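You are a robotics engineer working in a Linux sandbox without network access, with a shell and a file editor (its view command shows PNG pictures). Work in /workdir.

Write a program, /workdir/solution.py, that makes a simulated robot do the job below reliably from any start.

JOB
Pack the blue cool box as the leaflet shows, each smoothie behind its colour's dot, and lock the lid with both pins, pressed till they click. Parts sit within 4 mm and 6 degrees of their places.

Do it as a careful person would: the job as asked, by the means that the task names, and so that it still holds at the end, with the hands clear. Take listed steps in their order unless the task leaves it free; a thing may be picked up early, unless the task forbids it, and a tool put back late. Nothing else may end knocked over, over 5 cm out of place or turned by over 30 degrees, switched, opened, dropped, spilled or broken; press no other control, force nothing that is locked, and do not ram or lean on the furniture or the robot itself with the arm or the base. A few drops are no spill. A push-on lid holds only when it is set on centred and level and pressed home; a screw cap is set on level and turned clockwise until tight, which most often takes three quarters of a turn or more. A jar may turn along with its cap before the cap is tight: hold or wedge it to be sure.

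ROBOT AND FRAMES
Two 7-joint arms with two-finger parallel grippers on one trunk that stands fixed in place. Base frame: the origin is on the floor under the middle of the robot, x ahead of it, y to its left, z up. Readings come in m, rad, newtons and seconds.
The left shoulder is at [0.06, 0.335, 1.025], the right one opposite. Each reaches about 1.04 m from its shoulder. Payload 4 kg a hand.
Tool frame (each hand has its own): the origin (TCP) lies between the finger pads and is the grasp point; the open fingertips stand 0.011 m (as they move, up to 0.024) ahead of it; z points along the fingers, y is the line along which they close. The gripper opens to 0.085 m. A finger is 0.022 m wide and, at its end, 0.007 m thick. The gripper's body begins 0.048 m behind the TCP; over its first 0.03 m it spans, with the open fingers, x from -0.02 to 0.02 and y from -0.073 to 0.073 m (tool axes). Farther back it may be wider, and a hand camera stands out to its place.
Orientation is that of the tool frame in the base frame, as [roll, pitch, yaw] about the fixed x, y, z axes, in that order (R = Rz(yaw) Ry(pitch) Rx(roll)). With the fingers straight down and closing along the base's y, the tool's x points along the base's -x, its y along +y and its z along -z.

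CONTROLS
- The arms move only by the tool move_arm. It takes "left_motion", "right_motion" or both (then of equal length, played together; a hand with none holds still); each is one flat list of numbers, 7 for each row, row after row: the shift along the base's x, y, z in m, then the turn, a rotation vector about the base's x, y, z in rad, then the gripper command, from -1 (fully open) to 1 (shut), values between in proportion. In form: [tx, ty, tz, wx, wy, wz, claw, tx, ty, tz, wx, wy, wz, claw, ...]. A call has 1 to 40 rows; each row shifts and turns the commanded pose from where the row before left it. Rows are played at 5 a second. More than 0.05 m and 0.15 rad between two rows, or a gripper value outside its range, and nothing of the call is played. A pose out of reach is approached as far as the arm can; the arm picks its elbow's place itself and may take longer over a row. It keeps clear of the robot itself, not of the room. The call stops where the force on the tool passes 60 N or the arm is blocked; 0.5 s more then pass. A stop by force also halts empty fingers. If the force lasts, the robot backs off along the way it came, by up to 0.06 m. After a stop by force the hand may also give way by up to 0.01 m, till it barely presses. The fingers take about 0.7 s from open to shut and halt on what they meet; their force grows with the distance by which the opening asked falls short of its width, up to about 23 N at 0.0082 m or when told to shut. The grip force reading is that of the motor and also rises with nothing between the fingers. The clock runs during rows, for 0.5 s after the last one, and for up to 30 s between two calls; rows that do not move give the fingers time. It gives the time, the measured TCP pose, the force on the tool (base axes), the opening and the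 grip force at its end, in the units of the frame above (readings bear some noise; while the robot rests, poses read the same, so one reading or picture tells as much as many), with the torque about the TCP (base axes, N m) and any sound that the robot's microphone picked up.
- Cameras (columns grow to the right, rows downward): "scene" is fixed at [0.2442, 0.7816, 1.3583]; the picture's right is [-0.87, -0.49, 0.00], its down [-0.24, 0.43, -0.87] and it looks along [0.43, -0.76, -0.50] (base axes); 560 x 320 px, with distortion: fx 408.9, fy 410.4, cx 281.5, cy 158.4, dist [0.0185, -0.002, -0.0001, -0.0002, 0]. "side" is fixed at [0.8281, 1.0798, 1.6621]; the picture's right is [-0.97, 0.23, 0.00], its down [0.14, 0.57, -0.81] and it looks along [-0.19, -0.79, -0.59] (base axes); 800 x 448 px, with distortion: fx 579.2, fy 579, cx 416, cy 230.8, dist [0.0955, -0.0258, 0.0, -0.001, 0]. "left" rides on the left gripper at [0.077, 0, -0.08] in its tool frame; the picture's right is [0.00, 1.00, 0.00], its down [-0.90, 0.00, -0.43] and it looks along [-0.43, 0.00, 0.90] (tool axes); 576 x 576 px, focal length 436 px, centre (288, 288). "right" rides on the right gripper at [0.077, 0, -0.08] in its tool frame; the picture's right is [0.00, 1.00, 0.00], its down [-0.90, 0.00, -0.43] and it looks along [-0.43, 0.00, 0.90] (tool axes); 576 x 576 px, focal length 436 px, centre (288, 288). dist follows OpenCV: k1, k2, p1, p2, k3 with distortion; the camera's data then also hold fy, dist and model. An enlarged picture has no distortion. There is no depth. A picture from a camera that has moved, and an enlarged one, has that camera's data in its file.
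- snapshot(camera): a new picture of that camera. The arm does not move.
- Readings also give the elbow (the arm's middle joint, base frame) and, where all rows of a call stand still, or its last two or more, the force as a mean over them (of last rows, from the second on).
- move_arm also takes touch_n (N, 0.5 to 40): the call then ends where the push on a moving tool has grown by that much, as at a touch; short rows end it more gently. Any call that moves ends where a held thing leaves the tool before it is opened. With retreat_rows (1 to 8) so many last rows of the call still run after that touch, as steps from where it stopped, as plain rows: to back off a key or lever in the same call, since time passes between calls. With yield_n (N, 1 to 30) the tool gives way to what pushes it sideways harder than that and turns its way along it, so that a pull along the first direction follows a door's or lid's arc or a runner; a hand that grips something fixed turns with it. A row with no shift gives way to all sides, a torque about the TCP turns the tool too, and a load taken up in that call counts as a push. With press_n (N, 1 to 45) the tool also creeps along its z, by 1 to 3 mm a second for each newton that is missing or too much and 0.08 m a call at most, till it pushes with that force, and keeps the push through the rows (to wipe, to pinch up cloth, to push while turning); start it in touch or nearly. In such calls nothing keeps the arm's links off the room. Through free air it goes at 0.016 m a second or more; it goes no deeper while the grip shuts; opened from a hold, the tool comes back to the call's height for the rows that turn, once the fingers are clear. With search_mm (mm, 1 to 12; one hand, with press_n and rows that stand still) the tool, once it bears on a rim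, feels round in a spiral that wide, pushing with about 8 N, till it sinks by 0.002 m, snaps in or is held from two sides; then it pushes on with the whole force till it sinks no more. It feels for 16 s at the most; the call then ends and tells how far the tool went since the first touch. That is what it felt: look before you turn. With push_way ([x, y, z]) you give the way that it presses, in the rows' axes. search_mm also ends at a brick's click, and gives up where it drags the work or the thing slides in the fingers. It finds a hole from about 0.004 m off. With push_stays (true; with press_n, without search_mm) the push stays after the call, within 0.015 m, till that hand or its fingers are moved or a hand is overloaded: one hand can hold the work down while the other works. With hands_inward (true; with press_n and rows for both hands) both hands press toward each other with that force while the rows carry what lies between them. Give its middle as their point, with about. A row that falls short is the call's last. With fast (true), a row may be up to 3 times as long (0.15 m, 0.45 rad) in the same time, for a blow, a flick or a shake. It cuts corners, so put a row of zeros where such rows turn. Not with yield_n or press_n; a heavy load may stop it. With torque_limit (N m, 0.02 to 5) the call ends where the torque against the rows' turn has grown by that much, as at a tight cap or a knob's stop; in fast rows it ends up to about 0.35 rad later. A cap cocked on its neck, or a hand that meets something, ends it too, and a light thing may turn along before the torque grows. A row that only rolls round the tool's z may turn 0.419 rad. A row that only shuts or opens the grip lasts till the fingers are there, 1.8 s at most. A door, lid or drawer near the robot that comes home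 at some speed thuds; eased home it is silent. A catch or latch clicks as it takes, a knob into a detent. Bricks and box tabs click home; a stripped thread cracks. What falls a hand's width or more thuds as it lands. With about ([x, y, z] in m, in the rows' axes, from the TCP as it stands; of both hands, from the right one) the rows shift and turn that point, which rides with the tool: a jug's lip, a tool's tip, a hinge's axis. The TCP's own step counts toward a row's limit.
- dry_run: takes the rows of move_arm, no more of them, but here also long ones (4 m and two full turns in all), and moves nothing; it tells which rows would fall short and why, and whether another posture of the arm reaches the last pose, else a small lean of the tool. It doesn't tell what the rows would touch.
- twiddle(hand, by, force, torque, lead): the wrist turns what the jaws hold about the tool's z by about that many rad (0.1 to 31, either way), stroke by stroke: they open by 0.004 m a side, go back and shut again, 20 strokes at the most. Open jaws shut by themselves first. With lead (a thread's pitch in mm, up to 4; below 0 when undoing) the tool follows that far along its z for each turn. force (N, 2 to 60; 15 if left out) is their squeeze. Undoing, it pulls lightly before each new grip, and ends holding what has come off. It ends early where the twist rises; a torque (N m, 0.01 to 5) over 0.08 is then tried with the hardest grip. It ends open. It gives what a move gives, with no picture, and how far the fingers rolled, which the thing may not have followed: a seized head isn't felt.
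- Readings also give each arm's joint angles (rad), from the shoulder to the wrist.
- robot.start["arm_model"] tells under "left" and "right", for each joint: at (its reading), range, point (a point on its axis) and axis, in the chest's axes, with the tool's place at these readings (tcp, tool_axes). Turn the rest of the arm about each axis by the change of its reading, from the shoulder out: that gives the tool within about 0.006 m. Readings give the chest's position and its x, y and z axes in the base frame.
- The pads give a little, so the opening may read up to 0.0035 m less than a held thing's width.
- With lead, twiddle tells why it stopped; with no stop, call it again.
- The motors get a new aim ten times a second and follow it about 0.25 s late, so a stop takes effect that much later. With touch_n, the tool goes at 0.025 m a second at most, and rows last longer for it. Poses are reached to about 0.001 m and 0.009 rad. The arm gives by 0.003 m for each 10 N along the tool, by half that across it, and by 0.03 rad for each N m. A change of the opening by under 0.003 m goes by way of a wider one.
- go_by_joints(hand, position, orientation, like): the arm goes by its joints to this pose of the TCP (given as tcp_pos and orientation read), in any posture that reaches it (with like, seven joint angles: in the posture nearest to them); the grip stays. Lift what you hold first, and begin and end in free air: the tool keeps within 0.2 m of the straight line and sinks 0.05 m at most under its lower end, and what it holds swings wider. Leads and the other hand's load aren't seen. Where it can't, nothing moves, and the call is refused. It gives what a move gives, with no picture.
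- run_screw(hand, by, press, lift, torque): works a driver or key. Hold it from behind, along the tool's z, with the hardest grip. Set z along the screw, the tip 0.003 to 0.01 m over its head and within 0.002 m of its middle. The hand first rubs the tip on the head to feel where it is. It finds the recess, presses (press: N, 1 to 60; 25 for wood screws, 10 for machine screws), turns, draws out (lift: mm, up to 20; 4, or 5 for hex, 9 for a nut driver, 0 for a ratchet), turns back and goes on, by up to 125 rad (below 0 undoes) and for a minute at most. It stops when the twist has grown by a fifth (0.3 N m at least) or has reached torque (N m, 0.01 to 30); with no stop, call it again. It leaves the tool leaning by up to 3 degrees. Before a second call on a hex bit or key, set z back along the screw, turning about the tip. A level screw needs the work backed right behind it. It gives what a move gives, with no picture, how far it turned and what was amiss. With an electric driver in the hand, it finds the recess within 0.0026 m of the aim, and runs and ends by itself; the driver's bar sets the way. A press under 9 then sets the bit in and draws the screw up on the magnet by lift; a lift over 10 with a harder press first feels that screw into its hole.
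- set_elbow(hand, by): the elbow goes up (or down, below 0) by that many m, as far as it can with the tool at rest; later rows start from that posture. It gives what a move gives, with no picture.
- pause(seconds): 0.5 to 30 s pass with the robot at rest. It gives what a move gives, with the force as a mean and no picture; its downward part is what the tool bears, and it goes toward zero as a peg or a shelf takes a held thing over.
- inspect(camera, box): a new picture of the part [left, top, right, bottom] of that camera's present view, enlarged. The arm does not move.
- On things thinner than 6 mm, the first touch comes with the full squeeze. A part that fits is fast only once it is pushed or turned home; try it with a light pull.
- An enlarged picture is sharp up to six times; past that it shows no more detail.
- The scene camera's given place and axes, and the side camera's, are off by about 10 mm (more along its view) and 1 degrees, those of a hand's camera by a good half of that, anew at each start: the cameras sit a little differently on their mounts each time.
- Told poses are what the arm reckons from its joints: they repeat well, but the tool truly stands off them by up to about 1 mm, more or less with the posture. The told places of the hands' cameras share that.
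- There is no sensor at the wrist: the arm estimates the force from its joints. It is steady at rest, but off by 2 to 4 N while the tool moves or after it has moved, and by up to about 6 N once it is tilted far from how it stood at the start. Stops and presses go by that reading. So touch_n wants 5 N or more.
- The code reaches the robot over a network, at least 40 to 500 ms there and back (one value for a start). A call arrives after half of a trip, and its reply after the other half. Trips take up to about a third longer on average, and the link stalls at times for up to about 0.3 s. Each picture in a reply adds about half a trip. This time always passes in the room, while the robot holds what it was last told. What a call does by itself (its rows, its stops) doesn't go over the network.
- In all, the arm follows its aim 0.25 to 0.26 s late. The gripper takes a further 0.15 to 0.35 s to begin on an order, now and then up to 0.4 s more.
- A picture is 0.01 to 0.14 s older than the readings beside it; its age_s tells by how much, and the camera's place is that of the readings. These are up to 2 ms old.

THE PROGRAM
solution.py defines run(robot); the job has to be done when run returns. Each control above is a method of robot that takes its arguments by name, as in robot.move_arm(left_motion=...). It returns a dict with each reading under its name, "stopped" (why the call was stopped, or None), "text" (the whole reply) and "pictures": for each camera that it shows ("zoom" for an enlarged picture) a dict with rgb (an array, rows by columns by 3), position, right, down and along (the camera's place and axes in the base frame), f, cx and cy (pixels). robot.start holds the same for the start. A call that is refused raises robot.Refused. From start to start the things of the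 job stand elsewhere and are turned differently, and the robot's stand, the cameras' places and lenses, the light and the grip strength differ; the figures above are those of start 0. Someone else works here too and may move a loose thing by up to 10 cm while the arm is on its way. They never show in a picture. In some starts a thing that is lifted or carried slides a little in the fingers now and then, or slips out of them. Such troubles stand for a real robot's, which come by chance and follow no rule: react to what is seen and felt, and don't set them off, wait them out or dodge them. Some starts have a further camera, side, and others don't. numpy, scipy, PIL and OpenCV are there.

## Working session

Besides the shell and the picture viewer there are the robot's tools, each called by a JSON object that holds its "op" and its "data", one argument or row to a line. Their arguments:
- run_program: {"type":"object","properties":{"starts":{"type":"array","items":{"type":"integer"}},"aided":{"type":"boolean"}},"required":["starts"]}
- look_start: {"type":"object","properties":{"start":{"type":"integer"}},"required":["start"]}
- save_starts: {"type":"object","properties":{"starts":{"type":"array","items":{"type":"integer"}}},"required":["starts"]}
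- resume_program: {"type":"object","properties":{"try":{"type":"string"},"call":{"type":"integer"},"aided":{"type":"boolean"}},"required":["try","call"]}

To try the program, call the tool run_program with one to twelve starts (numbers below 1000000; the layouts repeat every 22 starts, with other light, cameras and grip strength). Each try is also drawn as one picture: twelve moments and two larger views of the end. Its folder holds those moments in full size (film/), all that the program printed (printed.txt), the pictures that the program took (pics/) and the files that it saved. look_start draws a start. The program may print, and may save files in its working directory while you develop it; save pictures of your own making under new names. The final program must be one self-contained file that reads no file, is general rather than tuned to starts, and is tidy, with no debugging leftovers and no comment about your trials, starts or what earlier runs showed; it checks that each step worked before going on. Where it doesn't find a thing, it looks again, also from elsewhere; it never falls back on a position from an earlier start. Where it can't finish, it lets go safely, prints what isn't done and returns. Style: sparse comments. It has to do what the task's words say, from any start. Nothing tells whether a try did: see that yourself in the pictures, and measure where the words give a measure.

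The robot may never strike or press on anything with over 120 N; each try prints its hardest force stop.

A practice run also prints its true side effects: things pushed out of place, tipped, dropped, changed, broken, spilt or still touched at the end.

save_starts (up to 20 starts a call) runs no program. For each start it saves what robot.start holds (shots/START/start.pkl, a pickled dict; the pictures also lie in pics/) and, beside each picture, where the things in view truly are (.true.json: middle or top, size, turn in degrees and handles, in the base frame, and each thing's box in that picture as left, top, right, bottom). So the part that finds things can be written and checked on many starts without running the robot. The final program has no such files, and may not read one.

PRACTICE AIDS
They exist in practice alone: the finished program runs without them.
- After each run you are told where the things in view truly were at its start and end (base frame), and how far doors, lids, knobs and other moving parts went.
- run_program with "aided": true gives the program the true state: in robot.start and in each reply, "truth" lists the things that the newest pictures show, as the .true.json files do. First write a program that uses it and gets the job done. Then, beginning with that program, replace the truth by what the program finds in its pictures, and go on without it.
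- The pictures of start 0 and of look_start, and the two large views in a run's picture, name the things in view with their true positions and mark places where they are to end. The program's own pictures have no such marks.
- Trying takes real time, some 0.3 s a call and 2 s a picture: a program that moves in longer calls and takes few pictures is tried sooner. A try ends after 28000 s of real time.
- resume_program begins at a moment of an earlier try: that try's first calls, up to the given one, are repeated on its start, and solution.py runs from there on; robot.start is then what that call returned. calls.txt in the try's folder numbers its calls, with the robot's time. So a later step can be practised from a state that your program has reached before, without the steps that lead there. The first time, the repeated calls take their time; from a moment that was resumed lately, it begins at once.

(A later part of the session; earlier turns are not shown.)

```bash
cd /workdir && ls && wc -l src/*.py && cat src/e_job.py
```

```text
dev
old
pics
runs
shots
solution.py
src
start0
  180 src/a_geometry.py
  172 src/b_parts.py
  336 src/c_vision.py
  172 src/d_arm.py
  610 src/e_job.py
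 1470 total


# The job

WORKPLACE, SIDING = (0.585, -0.02), (0.745, -0.02)
LOOKOUTS = [(0.67, 0.27), (0.67, -0.32), (0.64, -0.02), (0.84, -0.3), (0.72, 0.52), (0.82, 0.1)]
NEAR_EDGE = 0.57
HOVER = 0.06
LID_PLACE = Part(LID, shift(0, 0, RIM - 0.004))
ENTRY = {LID: 0.004, PIN: 0.021}
PROUD = {SHORT: 0.004, LONG: 0.005, LID: 0.003, PIN: 0.013}


def leaflet(smoothies):
    """The parts in their order and at their places in the box; smoothies are given from right to left."""
    across = turn(z=np.pi / 2)
    return [*(Part(SHORT, shift(0, s * CELL / 2, FLOOR) @ across) for s in (-1, 1)),
            Part(LONG, shift(0, 0, FLOOR)),
            *(Part(ICE, shift(0, s * POCKET, FLOOR) @ across) for s in (-1, 1)),
            *(Part(smoothies[k], shift(s * CELL / 2, (k - 1) * CELL, FLOOR)) for k in (2, 1, 0) for s in (-1, 1)),
            LID_PLACE,
            *(Part(PIN, shift(s * LUG, 0, 0.11)) for s in (-1, 1))]


def rolled(lean, roll):
    return tool(0, lean) @ turn(z=-roll * DEG)


def backed(T, distance):
    return T @ shift(0, 0, -distance)


class Job:
    def __init__(self, robot):
        self.left, self.right = self.arms = Arm(robot, 'left'), Arm(robot, 'right')
        self.left.other, self.right.other = self.right, self.left
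        self.worker = self.left
        self.box = None
        self.todo = leaflet(SMOOTHIES)
        self.packed, self.loose, self.stands = [], [], []
        self.boards = {}
        self.upsets = self.fumbles = 0

    @property
    def table(self):
        return USUAL_TABLE if self.box is None else self.box[2, 3]

    @property
    def level(self):
        return self.table + 0.22

    @property
    def open_space(self):
        return np.r_[max(WORKPLACE, SIDING, key=lambda site: norm(site - at(self.box)[:2])), self.table]

    def box_is_at(self, site):
        return norm(site - at(self.box)[:2]) < 0.012 and abs(heading(self.box)) < 5 * DEG

    def is_over_box(self, part):
        return np.all(abs(at(inv(self.box), part.middle)[:2]) < (0.063, 0.116))

    def is_packed(self, part):
        """True for a sighting that lies inside a packed part of its colour."""
        return any(within((part.centre + 0.012 * UP)[None], self.in_box(place).solids, 0.004)[0]
                   for place in self.packed if place.kind.colour == part.kind.colour)

    def in_box(self, place):
        return Part(place.kind, self.box @ place.pose)

    def obstacles(self, but=None):
        parts = [self.in_box(place) for place in self.packed] + [part for part in self.loose if part is not but]
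        return np.vstack([self.box @ BOX, *self.stands, *(part.solids for part in parts)])

    def ground(self, part):
        """What the part lies on, and the boards where they stand higher than that."""
        foot = part.corners[:, 2].min()
        boards = self.boards.values() if foot < self.table + 0.0045 else ()
        return np.vstack([raised(solids(block(2000, 2000, (-100, -1))), foot), *boards])

    def forget_parts(self):
        self.loose = []
        self.upsets += 1

    def go(self, arm, goal):
        if not arm.travel(goal, self.level):
            raise Trouble(f'the {arm.name} arm cannot get to where it is needed')

    def looks(self, arm, point, distance, facings):
        goals = (arm.drawn_in(arm.aimed(point, distance, facing)) for facing in facings)
        return [arm.look() for goal in goals if arm.travel(goal, self.level)]

    def looks_down(self, arm, point):
        return self.looks(arm, point, 0.38, [rolled(17, roll * arm.side) for roll in (105, 0, -105)])

    def post(self, arm):
        """Takes the arm aside, to where it watches the box."""
        goal = arm.aimed([*WORKPLACE, self.table + RIM + 0.02], 0.48, tool(125 * arm.side, -30))
        if norm(at(goal) - at(arm.pose)) > 0.015:
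            self.go(arm, goal)

    def employ(self, arm):
        self.post(arm.other)
        self.worker = arm
        return arm

    def watch(self, arm):
        return arm.look(at(self.box, block(80, 120, (50, 200))))

    # The box

    def reference(self, play):
        """What shows where the box is: its rim, or the lid once that is on."""
        guess = box_guess(self.box, play)
        return guess._replace(edges=LID.edges, pose=self.box @ LID_PLACE.pose) if LID_PLACE in self.packed else guess

    def follow_box(self, views, reach):
        guess = self.reference(reach / MM)
        pose, share, _ = track(views, [guess], reach)[0]
        if share < 0.45:
            return False
        self.box = pose @ inv(guess.pose) @ self.box
        return True

    def first_sighting(self):
        arm = self.left
        for x, y in [(0.78, 0.0)] * 2 + LOOKOUTS:
            views = self.looks(arm, [x, y, self.table + RIM], 0.34, [tool(-20, 40)])
            box = spot_box(views[0], self.table) if views else None
            if box is not None:
                facings = [tool(-65, 40) @ turn(z=20 * DEG), tool(5, 48) @ turn(z=-25 * DEG)]
                views += self.looks(arm, at(box, RIM * UP), 0.3, facings)
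                self.box = calibrate(arm, [(box, views)], 20)
                if self.box is not None:
                    return self.box, views
        raise Trouble('the box was not found')

    def find_box(self, arm):
        if self.follow_box([arm.other.look()], 0.006):
            return
        for x, y in sorted(LOOKOUTS, key=lambda p: norm(p - at(self.box)[:2])):
            views = self.looks_down(arm, [x, y, self.table + RIM])
            if LID_PLACE in self.packed:
                lids = find_parts([LID], views, [x, y, self.table + RIM - 0.01], BOX[:0], False)
                poses = [lid.pose @ turn(z=np.pi * (lid.pose[0, 0] < 0)) @ inv(LID_PLACE.pose) for lid in lids]
            else:
                poses = [spot_box(view, self.table) for view in views]
            for pose in poses:
                if pose is not None:
                    self.box = shift(at(pose)[:2], self.table) @ turn(z=heading(pose))
                    if self.follow_box(views, 0.012):
                        return
        raise Trouble('the box was not found again')

    def slide_box(self, arm, site):
        """Slides the box by its front lug; at the workplace both hands reach straight down into it."""
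        def look_at_box():
            if not self.follow_box([arm.look()], 0.016):
                raise Trouble('the box is not where it was')

        holds = [shift(-0.08, 0, 0.114) @ backed(tool(0, lean), 0.012) for lean in (25, 35, 45)]
        for _ in range(4):
            if self.box_is_at(site):
                return
            goal = shift(site, self.table)
            hold = min(holds, key=lambda G: arm.strain(self.box @ G, raised(self.box @ G, HOVER), goal @ G))
            self.go(arm, raised(self.box @ hold, HOVER))
            look_at_box()
            arm.grip(0.06)
            arm.move(raised(self.box @ hold, 0.035))
            if not arm.move(self.box @ hold, step=0.005, touch_n=10):
                arm.move(backed(arm.pose, 0.003))
            arm.grip(0)
            if abs(arm.gap - 0.032) < 0.005:
                carried = inv(arm.pose) @ self.box
                arm.move(goal @ inv(carried), step=0.015)
                self.box = shift(at(arm.pose @ carried)[:2], self.table) @ turn(z=heading(arm.pose @ carried))
            arm.grip(0.06)
            arm.move(raised(arm.pose, HOVER))
            arm.grip(FULL_GAP)
            look_at_box()
        raise Trouble('the box could not be slid to where it is needed')

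    def study_box(self, arm, facings, earlier, play):
        """Calibrates the arm's camera on the box at the workplace."""
        for _ in range(3):
            views = self.looks(arm, at(self.box, RIM * UP), 0.25, facings)
            self.post(arm)
            views.append(self.watch(arm))
            box = calibrate(arm, earlier + [(self.box, views)], play)
            if box is not None:
                self.box = box
                return
            self.find_box(self.employ(self.left))
            self.slide_box(self.left, WORKPLACE)
            self.employ(arm)
        raise Trouble(f'the pictures of the {arm.name} hand do not agree on the box')

    def read_dots(self):
        """The smoothies in the order of the dots, from right to left."""
        views = [self.watch(arm) for arm in self.arms]
        patch = np.stack(np.mgrid[0:1, -16:17, 40:90], -1).reshape(-1, 3) * MM
        for facing in (tool(0, 70), tool(0, -10), None):
            scores = np.zeros((3, 3))
            for view, k, j in product(views, range(3), range(3)):
                face = np.sign(at(inv(self.box), at(view.pose))[0])
                points = at(self.box, patch + [face * 0.0626, (k - 1) * CELL, 0])
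                scores[k, j] = max(scores[k, j], view.values(view.mask(SMOOTHIES[j].colour), points).mean())
            if len(set(scores.argmax(1))) == 3 and scores.max(1).min() > 0.04:
                return [SMOOTHIES[j] for j in scores.argmax(1)]
            if facing is not None:
                views += self.looks(self.employ(self.left), at(self.box, 0.07 * UP), 0.28, [facing])
        raise Trouble('the dots on the box could not be read')

    def set_up(self):
        for arm in (self.left, self.right):
            arm.move(shift([0.42, 0.33 * arm.side, 1.08] - at(arm.pose)) @ arm.pose, step=0.04)
        for _ in range(4):
            sighting = self.first_sighting()
            try:
                self.slide_box(self.left, WORKPLACE)
                break
            except Trouble as trouble:
                print(f'{trouble}; looking again.')
        else:
            raise Trouble('the box could not be drawn near')
        self.study_box(self.left, [tool(0, 25), tool(-90, 10), tool(90)], [sighting], 20)
        self.study_box(self.right, [tool(10, 30), tool(90, 10), tool(-90)], [], 1)
        self.todo = leaflet(self.read_dots())

    # Finding and taking parts

    def survey(self, x, y):
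        centre = np.array([x, y, self.table])
        if self.upsets:
            centre += at(turn(z=2.4 * self.upsets), [0.025, 0, 0])
        views = self.looks_down(self.employ(self.left if y > -0.1 else self.right), centre + 0.04 * UP)
        board = spot_rectangle(views[0], 'wood', (0.17, 0.14), self.table + 0.008) if views else None
        if board is not None:
            self.boards['left' if board[1, 3] > 0 else 'right'] = board @ BOARD
        missing = [place.kind for place in self.todo]
        for part in self.loose:
            missing.remove(part.kind)
        for part in find_parts(dict.fromkeys(missing), views, centre, self.obstacles(), self.upsets > 0):
            if part.kind in missing and not self.is_packed(part):
                missing.remove(part.kind)
                self.loose.append(part)
                stands = np.vstack([BOX[:0], *self.stands])
                if part.kind.stand is not None and part.stands and not within(at(part.pose)[None], stands, 0.02)[0]:
                    self.stands.append(shift(at(part.pose)) @ turn(z=heading(part.pose)) @ part.kind.stand)

    def find(self, kind):
        """The loose parts of a kind; they are looked for on the side of the box first where they belong."""
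        side = (0.6, -0.25 if kind.is_round else 0.2)
        wanted = 1 if self.loose else sum(place.kind is kind for place in self.todo)
        for x, y in sorted(LOOKOUTS, key=lambda p: norm(np.subtract(p, side))):
            if sum(part.kind is kind for part in self.loose) < wanted:
                self.survey(x, y)
        parts = [part for part in self.loose if part.kind is kind]
        if not parts:
            raise Trouble(f'no {kind.name} was found')
        return [part for part in parts if self.is_over_box(part)] or parts

    def next_place(self):
        """Among the smoothies, one that is astray in the box comes first and fallen ones come last."""
        def rank(place):
            ranks = [0 if self.is_over_box(part) else 1 if part.stands else 2
                     for part in self.loose if part.kind is place.kind]
            return min(ranks, default=1)

        self.find(self.todo[0].kind)
        if self.todo[0].kind in SMOOTHIES:
            self.todo[:-3] = sorted(self.todo[:-3], key=rank)
        return self.todo[0]

    def seating(self, arm, hold, width, place):
        """The cost and the best turn of the place for putting in a part that the arm holds so."""
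        options = [(np.inf, None)]
        contents = np.vstack([BOX, *(part.solids for part in self.packed)])
        for R in place.kind.turns if hold[2, 2] < -0.6 else ():
            T = shift(WORKPLACE, self.table) @ place.pose @ R @ hold
            cost = arm.strain(T, raised(T, ENTRY.get(place.kind, RIM - FLOOR) + 0.005))
            room = clearance(place.pose @ R @ hold @ hand(width + 0.008), contents) if cost < np.inf else -1
            if room > -0.002:
                options.append((cost + 200 * max(0, 0.003 - room), place.pose @ R))
        return min(options, key=lambda option: option[0])

    def grip_cost(self, arm, part, grip, place, obstacles):
        T = part.pose @ grip.pose
        cost = arm.strain(T, backed(T, HOVER), raised(T, 0.02)) if T[2, 2] < -0.35 else np.inf
        room = clearance(T @ hand(grip.opening), obstacles) if cost < np.inf else -1
        if room < -0.002:
            return np.inf
        putting_in, _ = self.seating(arm, slanted(grip.pose, -grip.slant), grip.width, place)
        handing_over = 2 + 2 * grip.pose[2, 2] ** 2
        return cost + arm.doubt(T) + 150 * max(0, 0.003 - room) + min(putting_in, handing_over)

    def choose(self, place, parts):
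        """The best arm, part and grip, or None where no hand gets at any of the parts."""
        best, least = None, np.inf
        for part, arm in product(parts, self.arms):
            obstacles = np.vstack([self.obstacles(part), self.ground(part)])
            far = norm(part.middle - arm.shoulder) + norm(part.middle - at(self.box))
            for grip in part.kind.grips:
                cost = far + grip.cost + (0 if part.stands else 0.06 * abs(grip.slant))
                if cost < least and arm.doubt(part.pose @ grip.pose) < 1.5:
                    cost += self.grip_cost(arm, part, grip, place, obstacles)
                    if cost < least:
                        best, least = (arm, part, grip), cost
        return best

    def hover(self, arm, part, grip):
        around = np.vstack([self.obstacles(part), arm.other.solids])
        hovers = [backed(part.pose @ grip.pose, HOVER + extra) for extra in (0, 0.03, 0.06, 0.09)]
        goal = next((T for T in hovers if clearance(T @ hand(FULL_GAP), around) > 0.008), hovers[-1])
        return arm.travel(arm.drawn_in(goal), self.level)

    def reach_for(self, arm, part, grip):
        """Looks at the part once more from close by, and brings the open fingers round it."""
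        if arm.other.held:
            part, match = refine([arm.look(), arm.other.look()], part, [3, 3, 3, 1, 1, 1], 0.006)
        else:
            part, match = refine([arm.look()], part, [5, 5, 0, 0, 0, 3], 0.008, [self.obstacles(part)])
        T = part.pose @ grip.pose
        if match.share < 0.3:
            arm.misses.append(T)
            raise Trouble(f'the {part.kind.name} is not where it was')
        arm.grip(grip.opening)
        arm.move(backed(T, 0.045))
        arm.move(T, step=0.005, touch_n=8)
        if norm(at(arm.pose) - at(T)) > 0.005:
            arm.misses.append(T)
            arm.move(backed(arm.pose, 0.04))
            raise Trouble(f'the fingers met something at the {part.kind.name}')

    def take(self, arm, part, grip):
        self.reach_for(arm, part, grip)
        arm.grip(0)
        if not max(grip.width - 0.006, 0.0012) < arm.gap < grip.width + (4 + 0.3 * abs(grip.slant)) * MM:
            arm.misses.append(arm.pose)
            arm.grip(grip.opening)
            arm.move(backed(arm.pose, 0.04))
            raise Trouble(f'the fingers did not get the {part.kind.name}')
        arm.held = Part(part.kind, inv(slanted(grip.pose, -grip.slant)))
        arm.origin = None if arm.other.held else arm.pose

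    def draw_nearer(self, arm, part, grip, pull):
        self.reach_for(arm, part, grip)
        arm.grip(grip.width + 0.007)
        arm.move(shift(pull) @ arm.pose, step=0.005, touch_n=20)
        arm.grip(grip.opening)
        arm.move(backed(arm.pose, HOVER))
        arm.grip(FULL_GAP)

    def way_out(self, part, place):
        """A level shift of the part: unblocked, toward the open, and best to where a hand gets at it."""
        obstacles = np.vstack([self.obstacles(), self.ground(part)])
        if self.is_over_box(part):
            goal, lengths = at(self.box), (0.005, 0.009, 0.014, 0.025)
        else:
            goal, lengths = self.open_space, (0.025, 0.05, 0.09, 0.14)

        def cost(pull):
            room = min(clearance(shift(pull * k / 4) @ part.solids, obstacles) for k in range(5))
            return norm((part.centre + pull - goal)[:2]) - 20 * min(room, -0.003)

        pulls = [at(turn(z=way * DEG), [far, 0, 0]) for way in AROUND for far in lengths]
        pulls = [shift(pull) for pull in sorted(pulls, key=cost) if part.centre[0] + pull[0] > NEAR_EDGE - 0.02]
        return next((pull for pull in pulls[:30] if self.choose(place, [Part(part.kind, pull @ part.pose)])), pulls[0])

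    def drag(self, part, pull):
        """Draws a lying part along under the shut fingertips."""
        arm = self.employ(self.left if part.middle[1] > WORKPLACE[1] else self.right)
        obstacles = self.obstacles()
        poses = [shift(part.centre) @ backed(tool(*way), fingertips(0)) for way in product(AROUND, (0, 12, -12, 25, 40))]
        T = min(poses, key=lambda T: arm.strain(T, raised(T, HOVER), pull @ T)
                - 50 * min(clearance(np.vstack([T @ hand(0), pull @ T @ hand(0)]), obstacles), 0.01))
        arm.grip(0)
        self.go(arm, raised(T, HOVER))
        arm.move(raised(T, -0.01), step=0.005, touch_n=6)
        arm.move(pull @ arm.pose, step=0.005, press_n=7, push_way=[0, 0, -1])
        arm.move(raised(arm.pose, HOVER))
        self.clear_hands()

    def make_room(self, part, place):
        """Takes the box away from a part that no hand gets at, or else the part into the open."""
        siding = shift(SIDING, self.table) @ SHELL.solids
        if (self.box_is_at(WORKPLACE) and not self.is_over_box(part)
                and all(clearance(siding, other.solids) > 0 for other in self.loose)):
            self.slide_box(self.employ(self.left), SIDING)
        else:
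            self.loose.remove(part)
            self.drag(part, self.way_out(part, place))
        self.fumbles = 0
        self.forget_parts()

    def pick(self, place):
        for _ in range(8):
            parts = self.find(place.kind)
            patience = 3 if self.is_over_box(parts[0]) else 2
            choice = self.choose(place, [part for part in parts if part.stands or self.fumbles < patience])
            if choice is None:
                self.make_room(parts[0], place)
                continue
            arm, part, grip = choice
            square = backed(part.pose @ slanted(grip.pose, -grip.slant), HOVER)
            pull = at(arm.drawn_in(square, 0.02)) - at(square)
            if not self.hover(self.employ(arm), part, grip):
                arm.misses += [part.pose @ grip.pose] * 2
            elif grip.slant and part.stands and norm(pull) > 0.015:
                self.draw_nearer(arm, part, grip, pull)
                self.loose.remove(part)
            else:
                self.fumbles += 1
                self.take(arm, part, grip)
                self.fumbles = 0
                self.loose.remove(part)
                return self.lift(arm)
        raise Trouble(f'no hand can get at the {place.kind.name}')

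    # Carrying parts and putting them in

    def lift(self, arm):
        """Takes a part that stands at the table's near edge inward as it rises."""
        inward = shift(0.045, 0, 0.035)
        if arm.load.middle[0] < NEAR_EDGE and clearance(inward @ arm.load.solids, self.obstacles()) > 0.008:
            arm.move(raised(arm.pose, 0.022), inward @ arm.pose, step=0.015)

    def carry(self, arm, goal):
        hanging = max(T[2, 3] - at(T, arm.held.corners)[:, 2].min() for T in (arm.pose, goal))
        if not arm.travel(goal, heights(self.obstacles())[1] + 0.014 + hanging, step=0.03):
            raise Trouble(f'the {arm.held.kind.name} could not be carried on')

    def measure(self, arm, views, others=()):
        """Finds how the part lies in the hand now: it may have slid, or swung round between the pads."""
        pads = arm.pose @ shift(0, 0, fingertips(arm.gap) - 0.008)
        guess = Guess(arm.held.kind.edges, arm.load.pose, pads, [3, 0.7, 5, 0.3, 2, 0.3], [self.obstacles()])
        slips = [turn(y=angle * DEG) for angle in range(-100, 101, 10)]
        slips += [shift(x * MM, 0, z * MM) for x in range(-24, 25, 12) for z in (0, 10)]
        guess = likeliest(views, guess, slips, 0.01)
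        (pose, share, _), *rest = track(views, [guess, *others], 0.01)
        if share < 0.22:
            raise Trouble(f'the {arm.held.kind.name} is not seen in the hand')
        arm.held = Part(arm.held.kind, inv(arm.pose) @ pose)
        return rest

    def hand_over(self, giver, place):
        """Gives the part to the other hand, which takes it in a better way."""
        taker, kind = giver.other, place.kind
        meeting = self.open_space + 0.24 * UP
        self.carry(giver, giver.drawn_in(shift(meeting - giver.load.middle) @ giver.pose))
        self.measure(giver, [giver.look(), taker.look(giver.load.middle + block(90, 90, 90))])
        if self.seating(giver, inv(giver.held.pose), giver.gap, place)[1] is not None:
            return
        options = []
        for grip, lean in product(kind.grips, (-15, -35, 5)):
            pointing = (giver.held.pose @ grip.pose)[:3, 2]
            if abs(pointing[2]) < 0.8 and not grip.slant:
                y, z = unit(pointing - UP) * giver.side, -unit(pointing + UP)
                offer = shift(meeting) @ turn(y=lean * DEG) @ inv(frame(np.cross(y, z), y, z))
                offer = offer @ shift(-giver.held.middle)
                part = Part(kind, offer @ giver.held.pose)
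                cost = self.grip_cost(taker, part, grip, place, offer @ hand(giver.gap + 0.008))
                options.append((grip.cost + cost + giver.strain(offer), offer, grip))
        for cost, offer, grip in sorted(options, key=lambda option: option[0])[:6]:
            if cost < np.inf and giver.travel(offer, self.level, step=0.03) and self.hover(taker, giver.load, grip):
                self.take(taker, giver.load, grip)
                giver.let_go()
                giver.move(backed(giver.pose, 0.09), step=0.02)
                giver.grip(FULL_GAP)
                self.employ(taker)
                return
        raise Trouble(f'the {kind.name} cannot be handed over')

    def over(self, arm, seat, height):
        """The tool pose that has the held part so high over its seat."""
        return raised(self.box @ seat, height) @ inv(arm.held.pose)

    def line_up(self, arm, seat, entry):
        """Holds the part over its seat and measures both; False where it lies otherwise in the hand than thought."""
        if not self.box_is_at(WORKPLACE):
            aside = shift(0.6, 0.33 * arm.side, self.table + entry + 0.03)
            self.carry(arm, aside @ seat @ inv(arm.held.pose))
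            self.slide_box(arm.other, WORKPLACE)
            self.employ(arm)
        before = arm.held
        self.carry(arm, self.over(arm, seat, entry + 0.014))
        reference = self.reference(1 if before.kind is LID else 3)._replace(covers=[arm.load.solids])
        box, = self.measure(arm, [arm.look(), self.watch(arm.other)], [reference])
        if box.share < 0.4:
            raise Trouble('the box is not where it was')
        self.box = box.pose @ inv(reference.pose) @ self.box
        return norm(arm.held.middle - before.middle) < 0.01 and tilt(inv(before.pose) @ arm.held.pose) < 8 * DEG

    def insert(self, arm, seat, entry, attempt):
        def left_to_go():
            return arm.pose[2, 3] - self.over(arm, seat, 0)[2, 3]

        arm.move(self.over(arm, seat, entry + 0.008))
        arm.move(self.over(arm, seat, entry + 0.003))
        arm.move(self.over(arm, seat, -0.003), step=0.005, touch_n=min(6 + attempt, 9))
        enough = 0.011 if arm.held.kind is PIN else 0.005
        if left_to_go() > enough and attempt:
            arm.play([np.zeros(6)] * 3, press_n=9, search_mm=3, push_way=[0, 0, -1])
            arm.move(raised(arm.pose, 0.002))
            arm.move(raised(arm.pose, -left_to_go() - 0.003), step=0.005, touch_n=8)
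        if left_to_go() > enough:
            arm.move(raised(arm.pose, entry + 0.01 - left_to_go()), step=0.015)
            return False
        arm.let_go()
        arm.move(raised(arm.pose, self.level - arm.pose[2, 3]), step=0.02)
        arm.grip(FULL_GAP)
        return True

    def bring(self, place):
        self.pick(place)
        entry = ENTRY.get(place.kind, RIM - FLOOR)
        for attempt in range(6):
            arm = self.worker
            _, seat = self.seating(arm, inv(arm.held.pose), arm.gap, place)
            if seat is None:
                self.hand_over(arm, place)
            elif self.line_up(arm, seat, entry) and self.insert(arm, seat, entry, attempt):
                return
        raise Trouble(f'the {place.kind.name} does not go in')

    def is_seated(self, place):
        arm, part = self.employ(self.worker), self.in_box(place)
        top = [*part.middle[:2], part.corners[:, 2].max()]
        views = self.looks(arm, top, 0.24, [rolled(20, roll) for roll in (-35, 35)])
        seen, match = refine(views + [self.watch(arm.other)], part, [3, 3, 5, 1, 1, 1], 0.008, [self.obstacles()])
        off = at(inv(part.pose), seen.middle) - place.kind.middle
        high = PROUD.get(place.kind, 0.009)
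        return match.share > 0.24 and norm(off[:2]) < 0.006 and off[2] < high and tilt(seen.pose) < 6 * DEG

    def press(self, place):
        arm = self.worker
        head = self.box @ place.pose @ shift(0, 0, 0.036) @ backed(tool(0, 3), fingertips(0))
        arm.grip(0)
        self.go(arm, raised(head, 0.02))
        clicks = arm.clicks
        for force in (18, 26, 34):
            arm.move(raised(head, -0.014), step=0.002, touch_n=force)
            arm.move(raised(head, 0.012))
            if arm.clicks > clicks:
                break
        arm.move(raised(head, 0.07))
        arm.grip(FULL_GAP)
        return arm.clicks > clicks

    def clear_hands(self):
        """Sets down what is still held and lifts the hands."""
        for arm in sorted(self.arms, key=lambda arm: arm.held is not None):
            if arm.held:
                with suppress(Trouble):
                    self.carry_back(arm)
            if arm.held:
                with suppress(Trouble):
                    height = arm.load.corners[:, 2].min() - self.table
                    arm.move(raised(arm.pose, -height - 0.004), step=0.005, touch_n=7)
                arm.let_go()
            if arm.pose[2, 3] < self.level:
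                arm.move(arm.drawn_in(raised(arm.pose, self.level - arm.pose[2, 3])))
            arm.grip(FULL_GAP)

    def carry_back(self, arm):
        """Holds the part over where it came from, or else over the open table."""
        goal = arm.origin
        if goal is None:
            foot = np.r_[arm.load.middle[:2], arm.load.corners[:, 2].min()]
            goal = shift(self.open_space - foot) @ arm.pose
        self.post(arm.other)
        self.carry(arm, arm.drawn_in(raised(goal, HOVER)))

    def pack_next(self):
        """One attempt at the next part; True if it is in its place after that."""
        clicks = sum(arm.clicks for arm in self.arms)
        try:
            self.bring(self.next_place())
        except Trouble as trouble:
            print(f'{trouble}; looking again.')
            self.clear_hands()
            self.forget_parts()
            self.find_box(self.employ(self.worker))
        place = self.todo[0]
        if not self.is_seated(place):
            self.forget_parts()
            return False
        if place.kind is PIN and clicks == sum(arm.clicks for arm in self.arms) and not self.press(place):
            raise Trouble('a pin is in its hole but did not click')
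        self.packed.append(self.todo.pop(0))
        if not all(part.stands for part in self.loose):
            self.forget_parts()
        return True

    def do(self):
        self.set_up()
        while self.todo:
            if not any(self.pack_next() for _ in range(8)):
                raise Trouble(f'the {self.todo[0].kind.name} could not be put in its place')
        self.post(self.worker)


def run(robot):
    job = Job(robot)
    try:
        job.do()
        print('The cool box is packed and both pins have clicked.')
    except (Trouble, robot.Refused) as trouble:
        job.clear_hands()
        print(f'Stopped: {trouble}. Not done: {", ".join(place.kind.name for place in job.todo)}.')
```

```bash
cd /workdir && cat src/a_geometry.py src/b_parts.py
```

```text
"""Packs the cool box: dividers, ice packs, smoothies, lid and pins, in the leaflet's order.

One hand works while the other watches. Poses are 4 x 4 matrices in metres; shapes are given in mm.
"""
from collections import namedtuple
from contextlib import suppress
from itertools import product

import cv2
import numpy as np
from numpy.linalg import inv
from scipy.ndimage import gaussian_filter1d
from scipy.spatial.transform import Rotation

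MM = 0.001
DEG = np.pi / 180
UP = np.array([0.0, 0.0, 1.0])

FULL_GAP = 0.085
UPPER_ARM = 0.4208
FOREARM = 0.3143
HAND_LENGTH = 0.31
WRIST_REACH = 0.722
USUAL_TABLE = 0.74

# The box's frame: origin under its middle, x from the dotted side to the back, y along it.
RIM = 0.1215
FLOOR = 0.012
LUG = 0.074
CELL = 0.053
POCKET = 0.0938


class Trouble(Exception):
    pass


# Geometry

def shift(*p):
    T = np.eye(4)
    T[:3, 3] = np.hstack(p)
    return T


def turn(x=0.0, y=0.0, z=0.0):
    T = np.eye(4)
    T[:3, :3] = cv2.Rodrigues(np.array([x, y, z], float))[0]
    return T


def frame(x, y, z):
    T = np.eye(4)
    T[:3, :3] = Rotation.from_matrix(np.column_stack([x, y, z])).as_matrix()
    return T


def about(point, T):
    return shift(point) @ T @ shift(-np.asarray(point))


def raised(T, height):
    return shift(0, 0, height) @ T


def at(T, points=(0, 0, 0)):
    return np.asarray(points, float) @ T[:3, :3].T + T[:3, 3]


def heading(T):
    return np.arctan2(-T[0, 1], T[1, 1])


def tilt(T):
    return np.arccos(np.clip(T[2, 2], -1, 1))


def rotvec(T):
    return Rotation.from_matrix(T[:3, :3]).as_rotvec()


def norm(v):
    return np.linalg.norm(v, axis=-1)


def unit(v):
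    return v / (np.linalg.norm(v, axis=-1, keepdims=True) + 1e-12)


def swing(a, b):
    """The least rotation vector that takes direction a to direction b."""
    axis = np.cross(a, b)
    return unit(axis) * np.arctan2(norm(axis), a @ b)


def ramp(x, low, high):
    return np.clip((x - low) / (high - low), 0, 1)


def block(*spans):
    return np.array(list(product(*(s if np.ndim(s) else (-s, s) for s in spans)))) * MM


def bevelled(cut, *spans):
    corners = block(*spans)
    inward = np.sign(corners.mean(0) - corners) * cut * MM
    return np.vstack([corners + inward * (1 - axis) for axis in np.eye(3)])


def lathe(*profile):
    angles = np.arange(32) * np.pi / 16
    return np.array([[r * np.cos(a), r * np.sin(a), z] for r, z in profile for a in angles]) * MM


def solids(*shapes):
    """Each shape's bounding block, as the matrix that maps the cube from -1 to 1 onto it."""
    return np.array([shift((s.min(0) + s.max(0)) / 2) @ np.diag([*np.ptp(s, axis=0) / 2, 1]) for s in shapes])


def heights(bodies):
    half = abs(bodies[:, 2, :3]).sum(1)
    return (bodies[:, 2, 3] - half).min(), (bodies[:, 2, 3] + half).max()


def clearance(ours, theirs):
    """The room between two sets of solids, below zero where they overlap."""
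    a, b = np.broadcast_arrays(ours.swapaxes(1, 2)[:, None, :, :3], theirs.swapaxes(1, 2)[None, :, :, :3])
    a, b = a.reshape(-1, 4, 3), b.reshape(-1, 4, 3)
    edges = np.concatenate([a[:, :3], b[:, :3]], 1)
    crossed = np.cross(unit(a[:, :3, None]), unit(b[:, None, :3])).reshape(-1, 9, 3)
    axes = unit(np.concatenate([edges, crossed + 1e-6], 1))
    apart = abs(axes @ (b[:, 3] - a[:, 3])[:, :, None])[..., 0] - abs(axes @ edges.swapaxes(1, 2)).sum(2)
    return apart.max(1).min(initial=np.inf)


def within(points, bodies, margin):
    inside = np.zeros(len(points), bool)
    for body in bodies:
        inside |= np.all(abs(at(inv(body), points)) < 1 + margin / norm(body[:3, :3].T), 1)
    return inside


def hidden(eye, points, bodies):
    back = inv(bodies)[:, :3].swapaxes(1, 2)
    start = (np.r_[eye, 1] @ back)[:, None]
    way = (points - eye) @ back[:, :3] + 1e-12
    enter = ((-np.sign(way) - start) / way).max(2)
    leave = ((np.sign(way) - start) / way).min(2)
    return ((enter < leave) & (enter > 0) & (enter < 1)).any(0)


def strokes(corners, spacing):
    """Points along a closed line, and the way it runs at each."""
    sides = np.roll(corners, -1, 0) - corners
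    ends = np.cumsum(norm(sides))
    along = np.arange(spacing / 2, ends[-1], spacing)
    k = np.searchsorted(ends, along)
    ways = unit(sides[k])
    return corners[k] + sides[k] + ways * (along - ends[k])[:, None], ways


def tool(yaw, lean=0.0):
    """Fingers down with the camera on the side that yaw points to; the tips lean that way (degrees)."""
    return turn(z=yaw * DEG) @ turn(x=np.pi) @ turn(y=lean * DEG)


def fingertips(gap):
    return 0.0245 - 0.0135 * (gap / FULL_GAP) ** 2.5


def hand(gap):
    """The hand with its camera, and all that it sweeps as it comes along its z."""
    half, tip = gap / 2 / MM, fingertips(gap) / MM
    shapes = [block(20, 57 + 0.38 * half, (-220, -48)), block((-55, 40), 42, (-310, -85)),
              block((40, 102), 18, (-240, -80)), block((40, 86), 50, (-280, -132))]
    for s in (-1, 1):
        shapes += [block(11, (s * half, s * (half + 7)), (tip - 6, tip)),
                   block(11, (s * half, s * (half + 12)), (tip - 38, tip - 6)),
                   block(16, (s * half, s * (half + 30)), (-50, tip - 38))]
    return solids(*shapes)


# The parts. A part's frame has its origin under its middle and y along its length.

Grip = namedtuple('Grip', 'pose width opening cost slant')


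def slanted(T, slant):
    return T @ about(0.016 * UP, turn(x=slant * DEG))


def grips(point, width, depth, yaws, leans, cost=0.0, room=14, axes=np.eye(4)):
    """Ways to take a part round a point of it, which the fingertips pass by depth.

    A hand that comes at a slant pulls the part square as it shuts.
    """
    back = shift(0, 0, depth * MM - fingertips(width * MM))
    slants = (0, -9, 9, -18, 18, -27, 27, -36, 36) if width < 40 else (0,)
    return [Grip(slanted(shift(np.array(point) * MM) @ axes @ tool(yaw, lean) @ back, slant), width * MM,
                 min((width + room + 0.3 * abs(slant)) * MM, FULL_GAP),
                 cost + 0.002 * abs(abs(lean) - abs(leans[0])) + 0.3 * bool(slant) + 0.0017 * slant ** 2, slant)
            for yaw, lean, slant in product(yaws, leans, slants)]


def border_grips(half, height, thickness):
    """Ways to take a slab by its faces at its sides, corners and foot."""
    found = []
    for way in range(30, 331, 30):
        y, z = np.sign(np.round([np.sin(way * DEG), np.cos(way * DEG)], 3))
        point = (0, y * (half - 13), height / 2 + z * (height / 2 - 13))
        found += grips(point, thickness, 7, [-90], [way], 1.0) + grips(point, thickness, 7, [90], [-way], 1.0)
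    return found


class Kind:
    """A sort of part: convex coloured pieces, stacked along z, and the ways to take it.

    stand is the rack that it comes in; below the height gloss, its walls mirror when seen from above.
    """

    def __init__(self, name, colour, middle, pieces, ways, is_round=False, stand=None, gloss=-1):
        self.name, self.colour, self.pieces = name, colour, pieces
        self.grips = sorted(ways, key=lambda grip: grip.cost)
        self.is_round, self.stand, self.gloss = is_round, stand, gloss * MM
        self.middle = middle * MM * UP
        self.corners = np.vstack([corners for _, corners in pieces])
        self.solids = solids(*(corners for _, corners in pieces))
        self.radius = max(norm(corners - self.middle).max() for c, corners in pieces if c == colour)
        self.turns = [turn(z=a * DEG) for a in range(0, 360, 30 if is_round else 180)]

    def layers(self, eye):
        return sorted(self.pieces, key=lambda p: max(p[1][:, 2].min() - eye[2], eye[2] - p[1][:, 2].max()))

    def edges(self, eye):
        """The outline seen from the eye, as colour, points and ways; the colour lies to the left."""
        camera = inv(shift(eye) @ turn(*swing(UP, self.middle - eye + 1e-9)))

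        def flat(points):
            local = at(camera, points)
            return (local[:, :2] / local[:, 2:]).astype(np.float32)

        hulls = [(colour, corners[cv2.convexHull(flat(corners), clockwise=True, returnPoints=False).ravel()])
                 for colour, corners in self.layers(eye)]
        for k, (colour, hull) in enumerate(hulls):
            if colour:
                points, ways = strokes(hull, min(0.004, self.radius / 14))
                beside = points - eye + 0.0008 * unit(np.cross(points - eye, ways))
                free = np.ones(len(points), bool)
                for j, (other, cover) in reversed(list(enumerate(hulls))):
                    covered = (beside @ np.cross(cover - eye, np.roll(cover, -1, 0) - cover).T < 0).all(1)
                    free[covered] = j > k and other != colour
                free &= (points[:, 2] > self.gloss) | (unit(eye - points)[:, 2] < 0.85)
                yield colour, points[free], ways[free]


def divider(name, half, slots, bridge, holds):
    cuts = [-half, *(slot + side for slot in slots for side in (-2.2, 2.2)), half]
    pieces = [('orange', block(1.5, cuts[k:k + 2], bridge if k % 2 else (0, 75))) for k in range(len(cuts) - 1)]
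    ways = border_grips(half, 75, 3)
    for y in (0, -holds, holds):
        ways += grips((0, y, 62), 3, 7, [90, -90], [0, 12, -12, 25, -25], 0.01 * abs(y), 13)
    for y, face, room in product((-25, -14, 14, 25) if len(slots) == 1 else (-42, 0, 42), (-90, 90), (10, 5)):
        ways += grips((0, y, 37.5), 75, 4, [90, -90], [0, 15, -15, 28, -28], 3.5 - 0.15 * room, room,
                      turn(y=face * DEG))
    return Kind(name, 'orange', 37.5, pieces, ways, stand=solids(block(8, half + 15, (0, 14))))


def smoothie(colour):
    pieces = [(colour, lathe((20, 0), (20, 20.5))), (None, lathe((22, 20.5), (22, 48))),
              (colour, lathe((21.5, 48), (21.5, 67.5), (13, 87))), (colour, lathe((15, 87), (15, 102)))]
    ways = grips((0, 0, 95), 30, 12.5, AROUND, [12, 0, 24, 36], room=15)
    ways += grips((0, 0, 40), 44, 13, AROUND, [90, -90, 65, -65, 115, -115], 1.0, 16)
    ways += grips((0, 0, 8), 40, 10, AROUND, [180, 160], 1.5, 15)
    return Kind(f'{colour} smoothie', colour, 68, pieces, ways, is_round=True, gloss=66)


def ice_pack():
    pieces = [('cyan', bevelled(1, 10, 50.5, (0, 90))), ('white', lathe((8, 90), (8, 101.5)))]
    ways = border_grips(50.5, 90, 20) + grips((0, 0, 102.5), 16, 8, range(0, 360, 15), [90, -90], 1.0)
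    ways += grips((0, 0, 103), 16, 4, AROUND, [65, -65], 1.5)
    for x, lean in product((-3.5, 3.5), (0, 6, -6, 14, -14)):
        ways += grips((x, 0, 91.5 + 0.18 * abs(lean)), 16, 0, [0, 180], [lean], 0.02 * abs(lean))
    return Kind('ice pack', 'cyan', 70, pieces, ways)


def lid():
    pieces = [('white', bevelled(1.5, 62.8, 115.8, (4.3, 16))), ('blue', bevelled(1.8, 6.5, 44.6, (35.3, 47)))]
    ways = grips((0, 0, 41.5), 14, 11, [-90, 90], [0, 15, -15], room=21)
    for s in (-1, 1):
        pieces += [('white', block((s * 61, s * 85), 16, (4.3, 12))),
                   ('blue', bevelled(1.2, 7, (s * 33.7, s * 44.4), (16, 36)))]
        for y in (-45, 45):
            ways += grips((s * 50, y, 8), 16, 10, [90, -90], [0, 30, -30], 2.0, axes=turn(y=s * 90 * DEG))
    return Kind('lid', 'blue', 41, pieces, ways)


def pin():
    pieces = [('red', lathe((3, 0), (4, 2), (4, 21))), ('red', lathe((9, 21), (9, 34), (7.5, 35.5)))]
    ways = grips((0, 0, 30), 18, 6, AROUND, [12, 0, 24, 36], room=16)
    ways += grips((0, 0, 30), 18, 1.5, AROUND, [48, -48], 0.5, 16)
    ways += grips((0, 0, 8), 8, 5, AROUND, [103, -103, 90, -90, 118, -118], 1.0, 18)
    ways += grips((0, 0, 33), 18, 2, AROUND, [90, -90], 1.8, 16)
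    return Kind('pin', 'red', 28, pieces, ways, is_round=True, stand=solids(block(9, 9, (0, 14))))


AROUND = range(0, 360, 30)
SHORT = divider('short divider', 51.5, [0], (0, 37.5), 27)
LONG = divider('long divider', 77.5, [-26.5, 26.5], (37.5, 75), 53)
SMOOTHIES = [smoothie(colour) for colour in ('green', 'yellow', 'purple')]
ICE, LID, PIN = ice_pack(), lid(), pin()

BOX = solids(*(shape for s in (-1, 1) for shape in (block((s * 52.5, s * 62.6), 115.4, (0, 121.5)),
                                                    block(62.6, (s * 105, s * 115.4), (0, 121.5)),
                                                    block((s * 62.6, s * 85), 16, (104, 121.5)))))
BOARD = solids(block(170, 140, (-8, 0)))
SHELL = Kind('box', 'blue', 61, [('blue', block(62.6, 115.4, (0, 121.5))), ('blue', block(85, 16, (104, 121.5)))], [])


def rim_line(x, y):
    return strokes(block(x, y, [RIM / MM])[[0, 1, 3, 2]], 0.004)


def box_edges(eye):
    yield 'blue', *rim_line(55.1, 108.1)
    for colour, points, ways in SHELL.edges(eye):
        off_table = points[:, 2] > 0.005
        yield colour, points[off_table], ways[off_table]


class Part:
    def __init__(self, kind, pose):
        self.kind, self.pose = kind, pose

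    @property
    def middle(self):
        return at(self.pose, self.kind.middle)

    @property
    def corners(self):
        return at(self.pose, self.kind.corners)

    @property
    def centre(self):
        return at(self.pose, self.kind.corners[:, 2].max() / 2 * UP)

    @property
    def solids(self):
        return self.pose @ self.kind.solids

    @property
    def stands(self):
        return tilt(self.pose) < 9 * DEG
```

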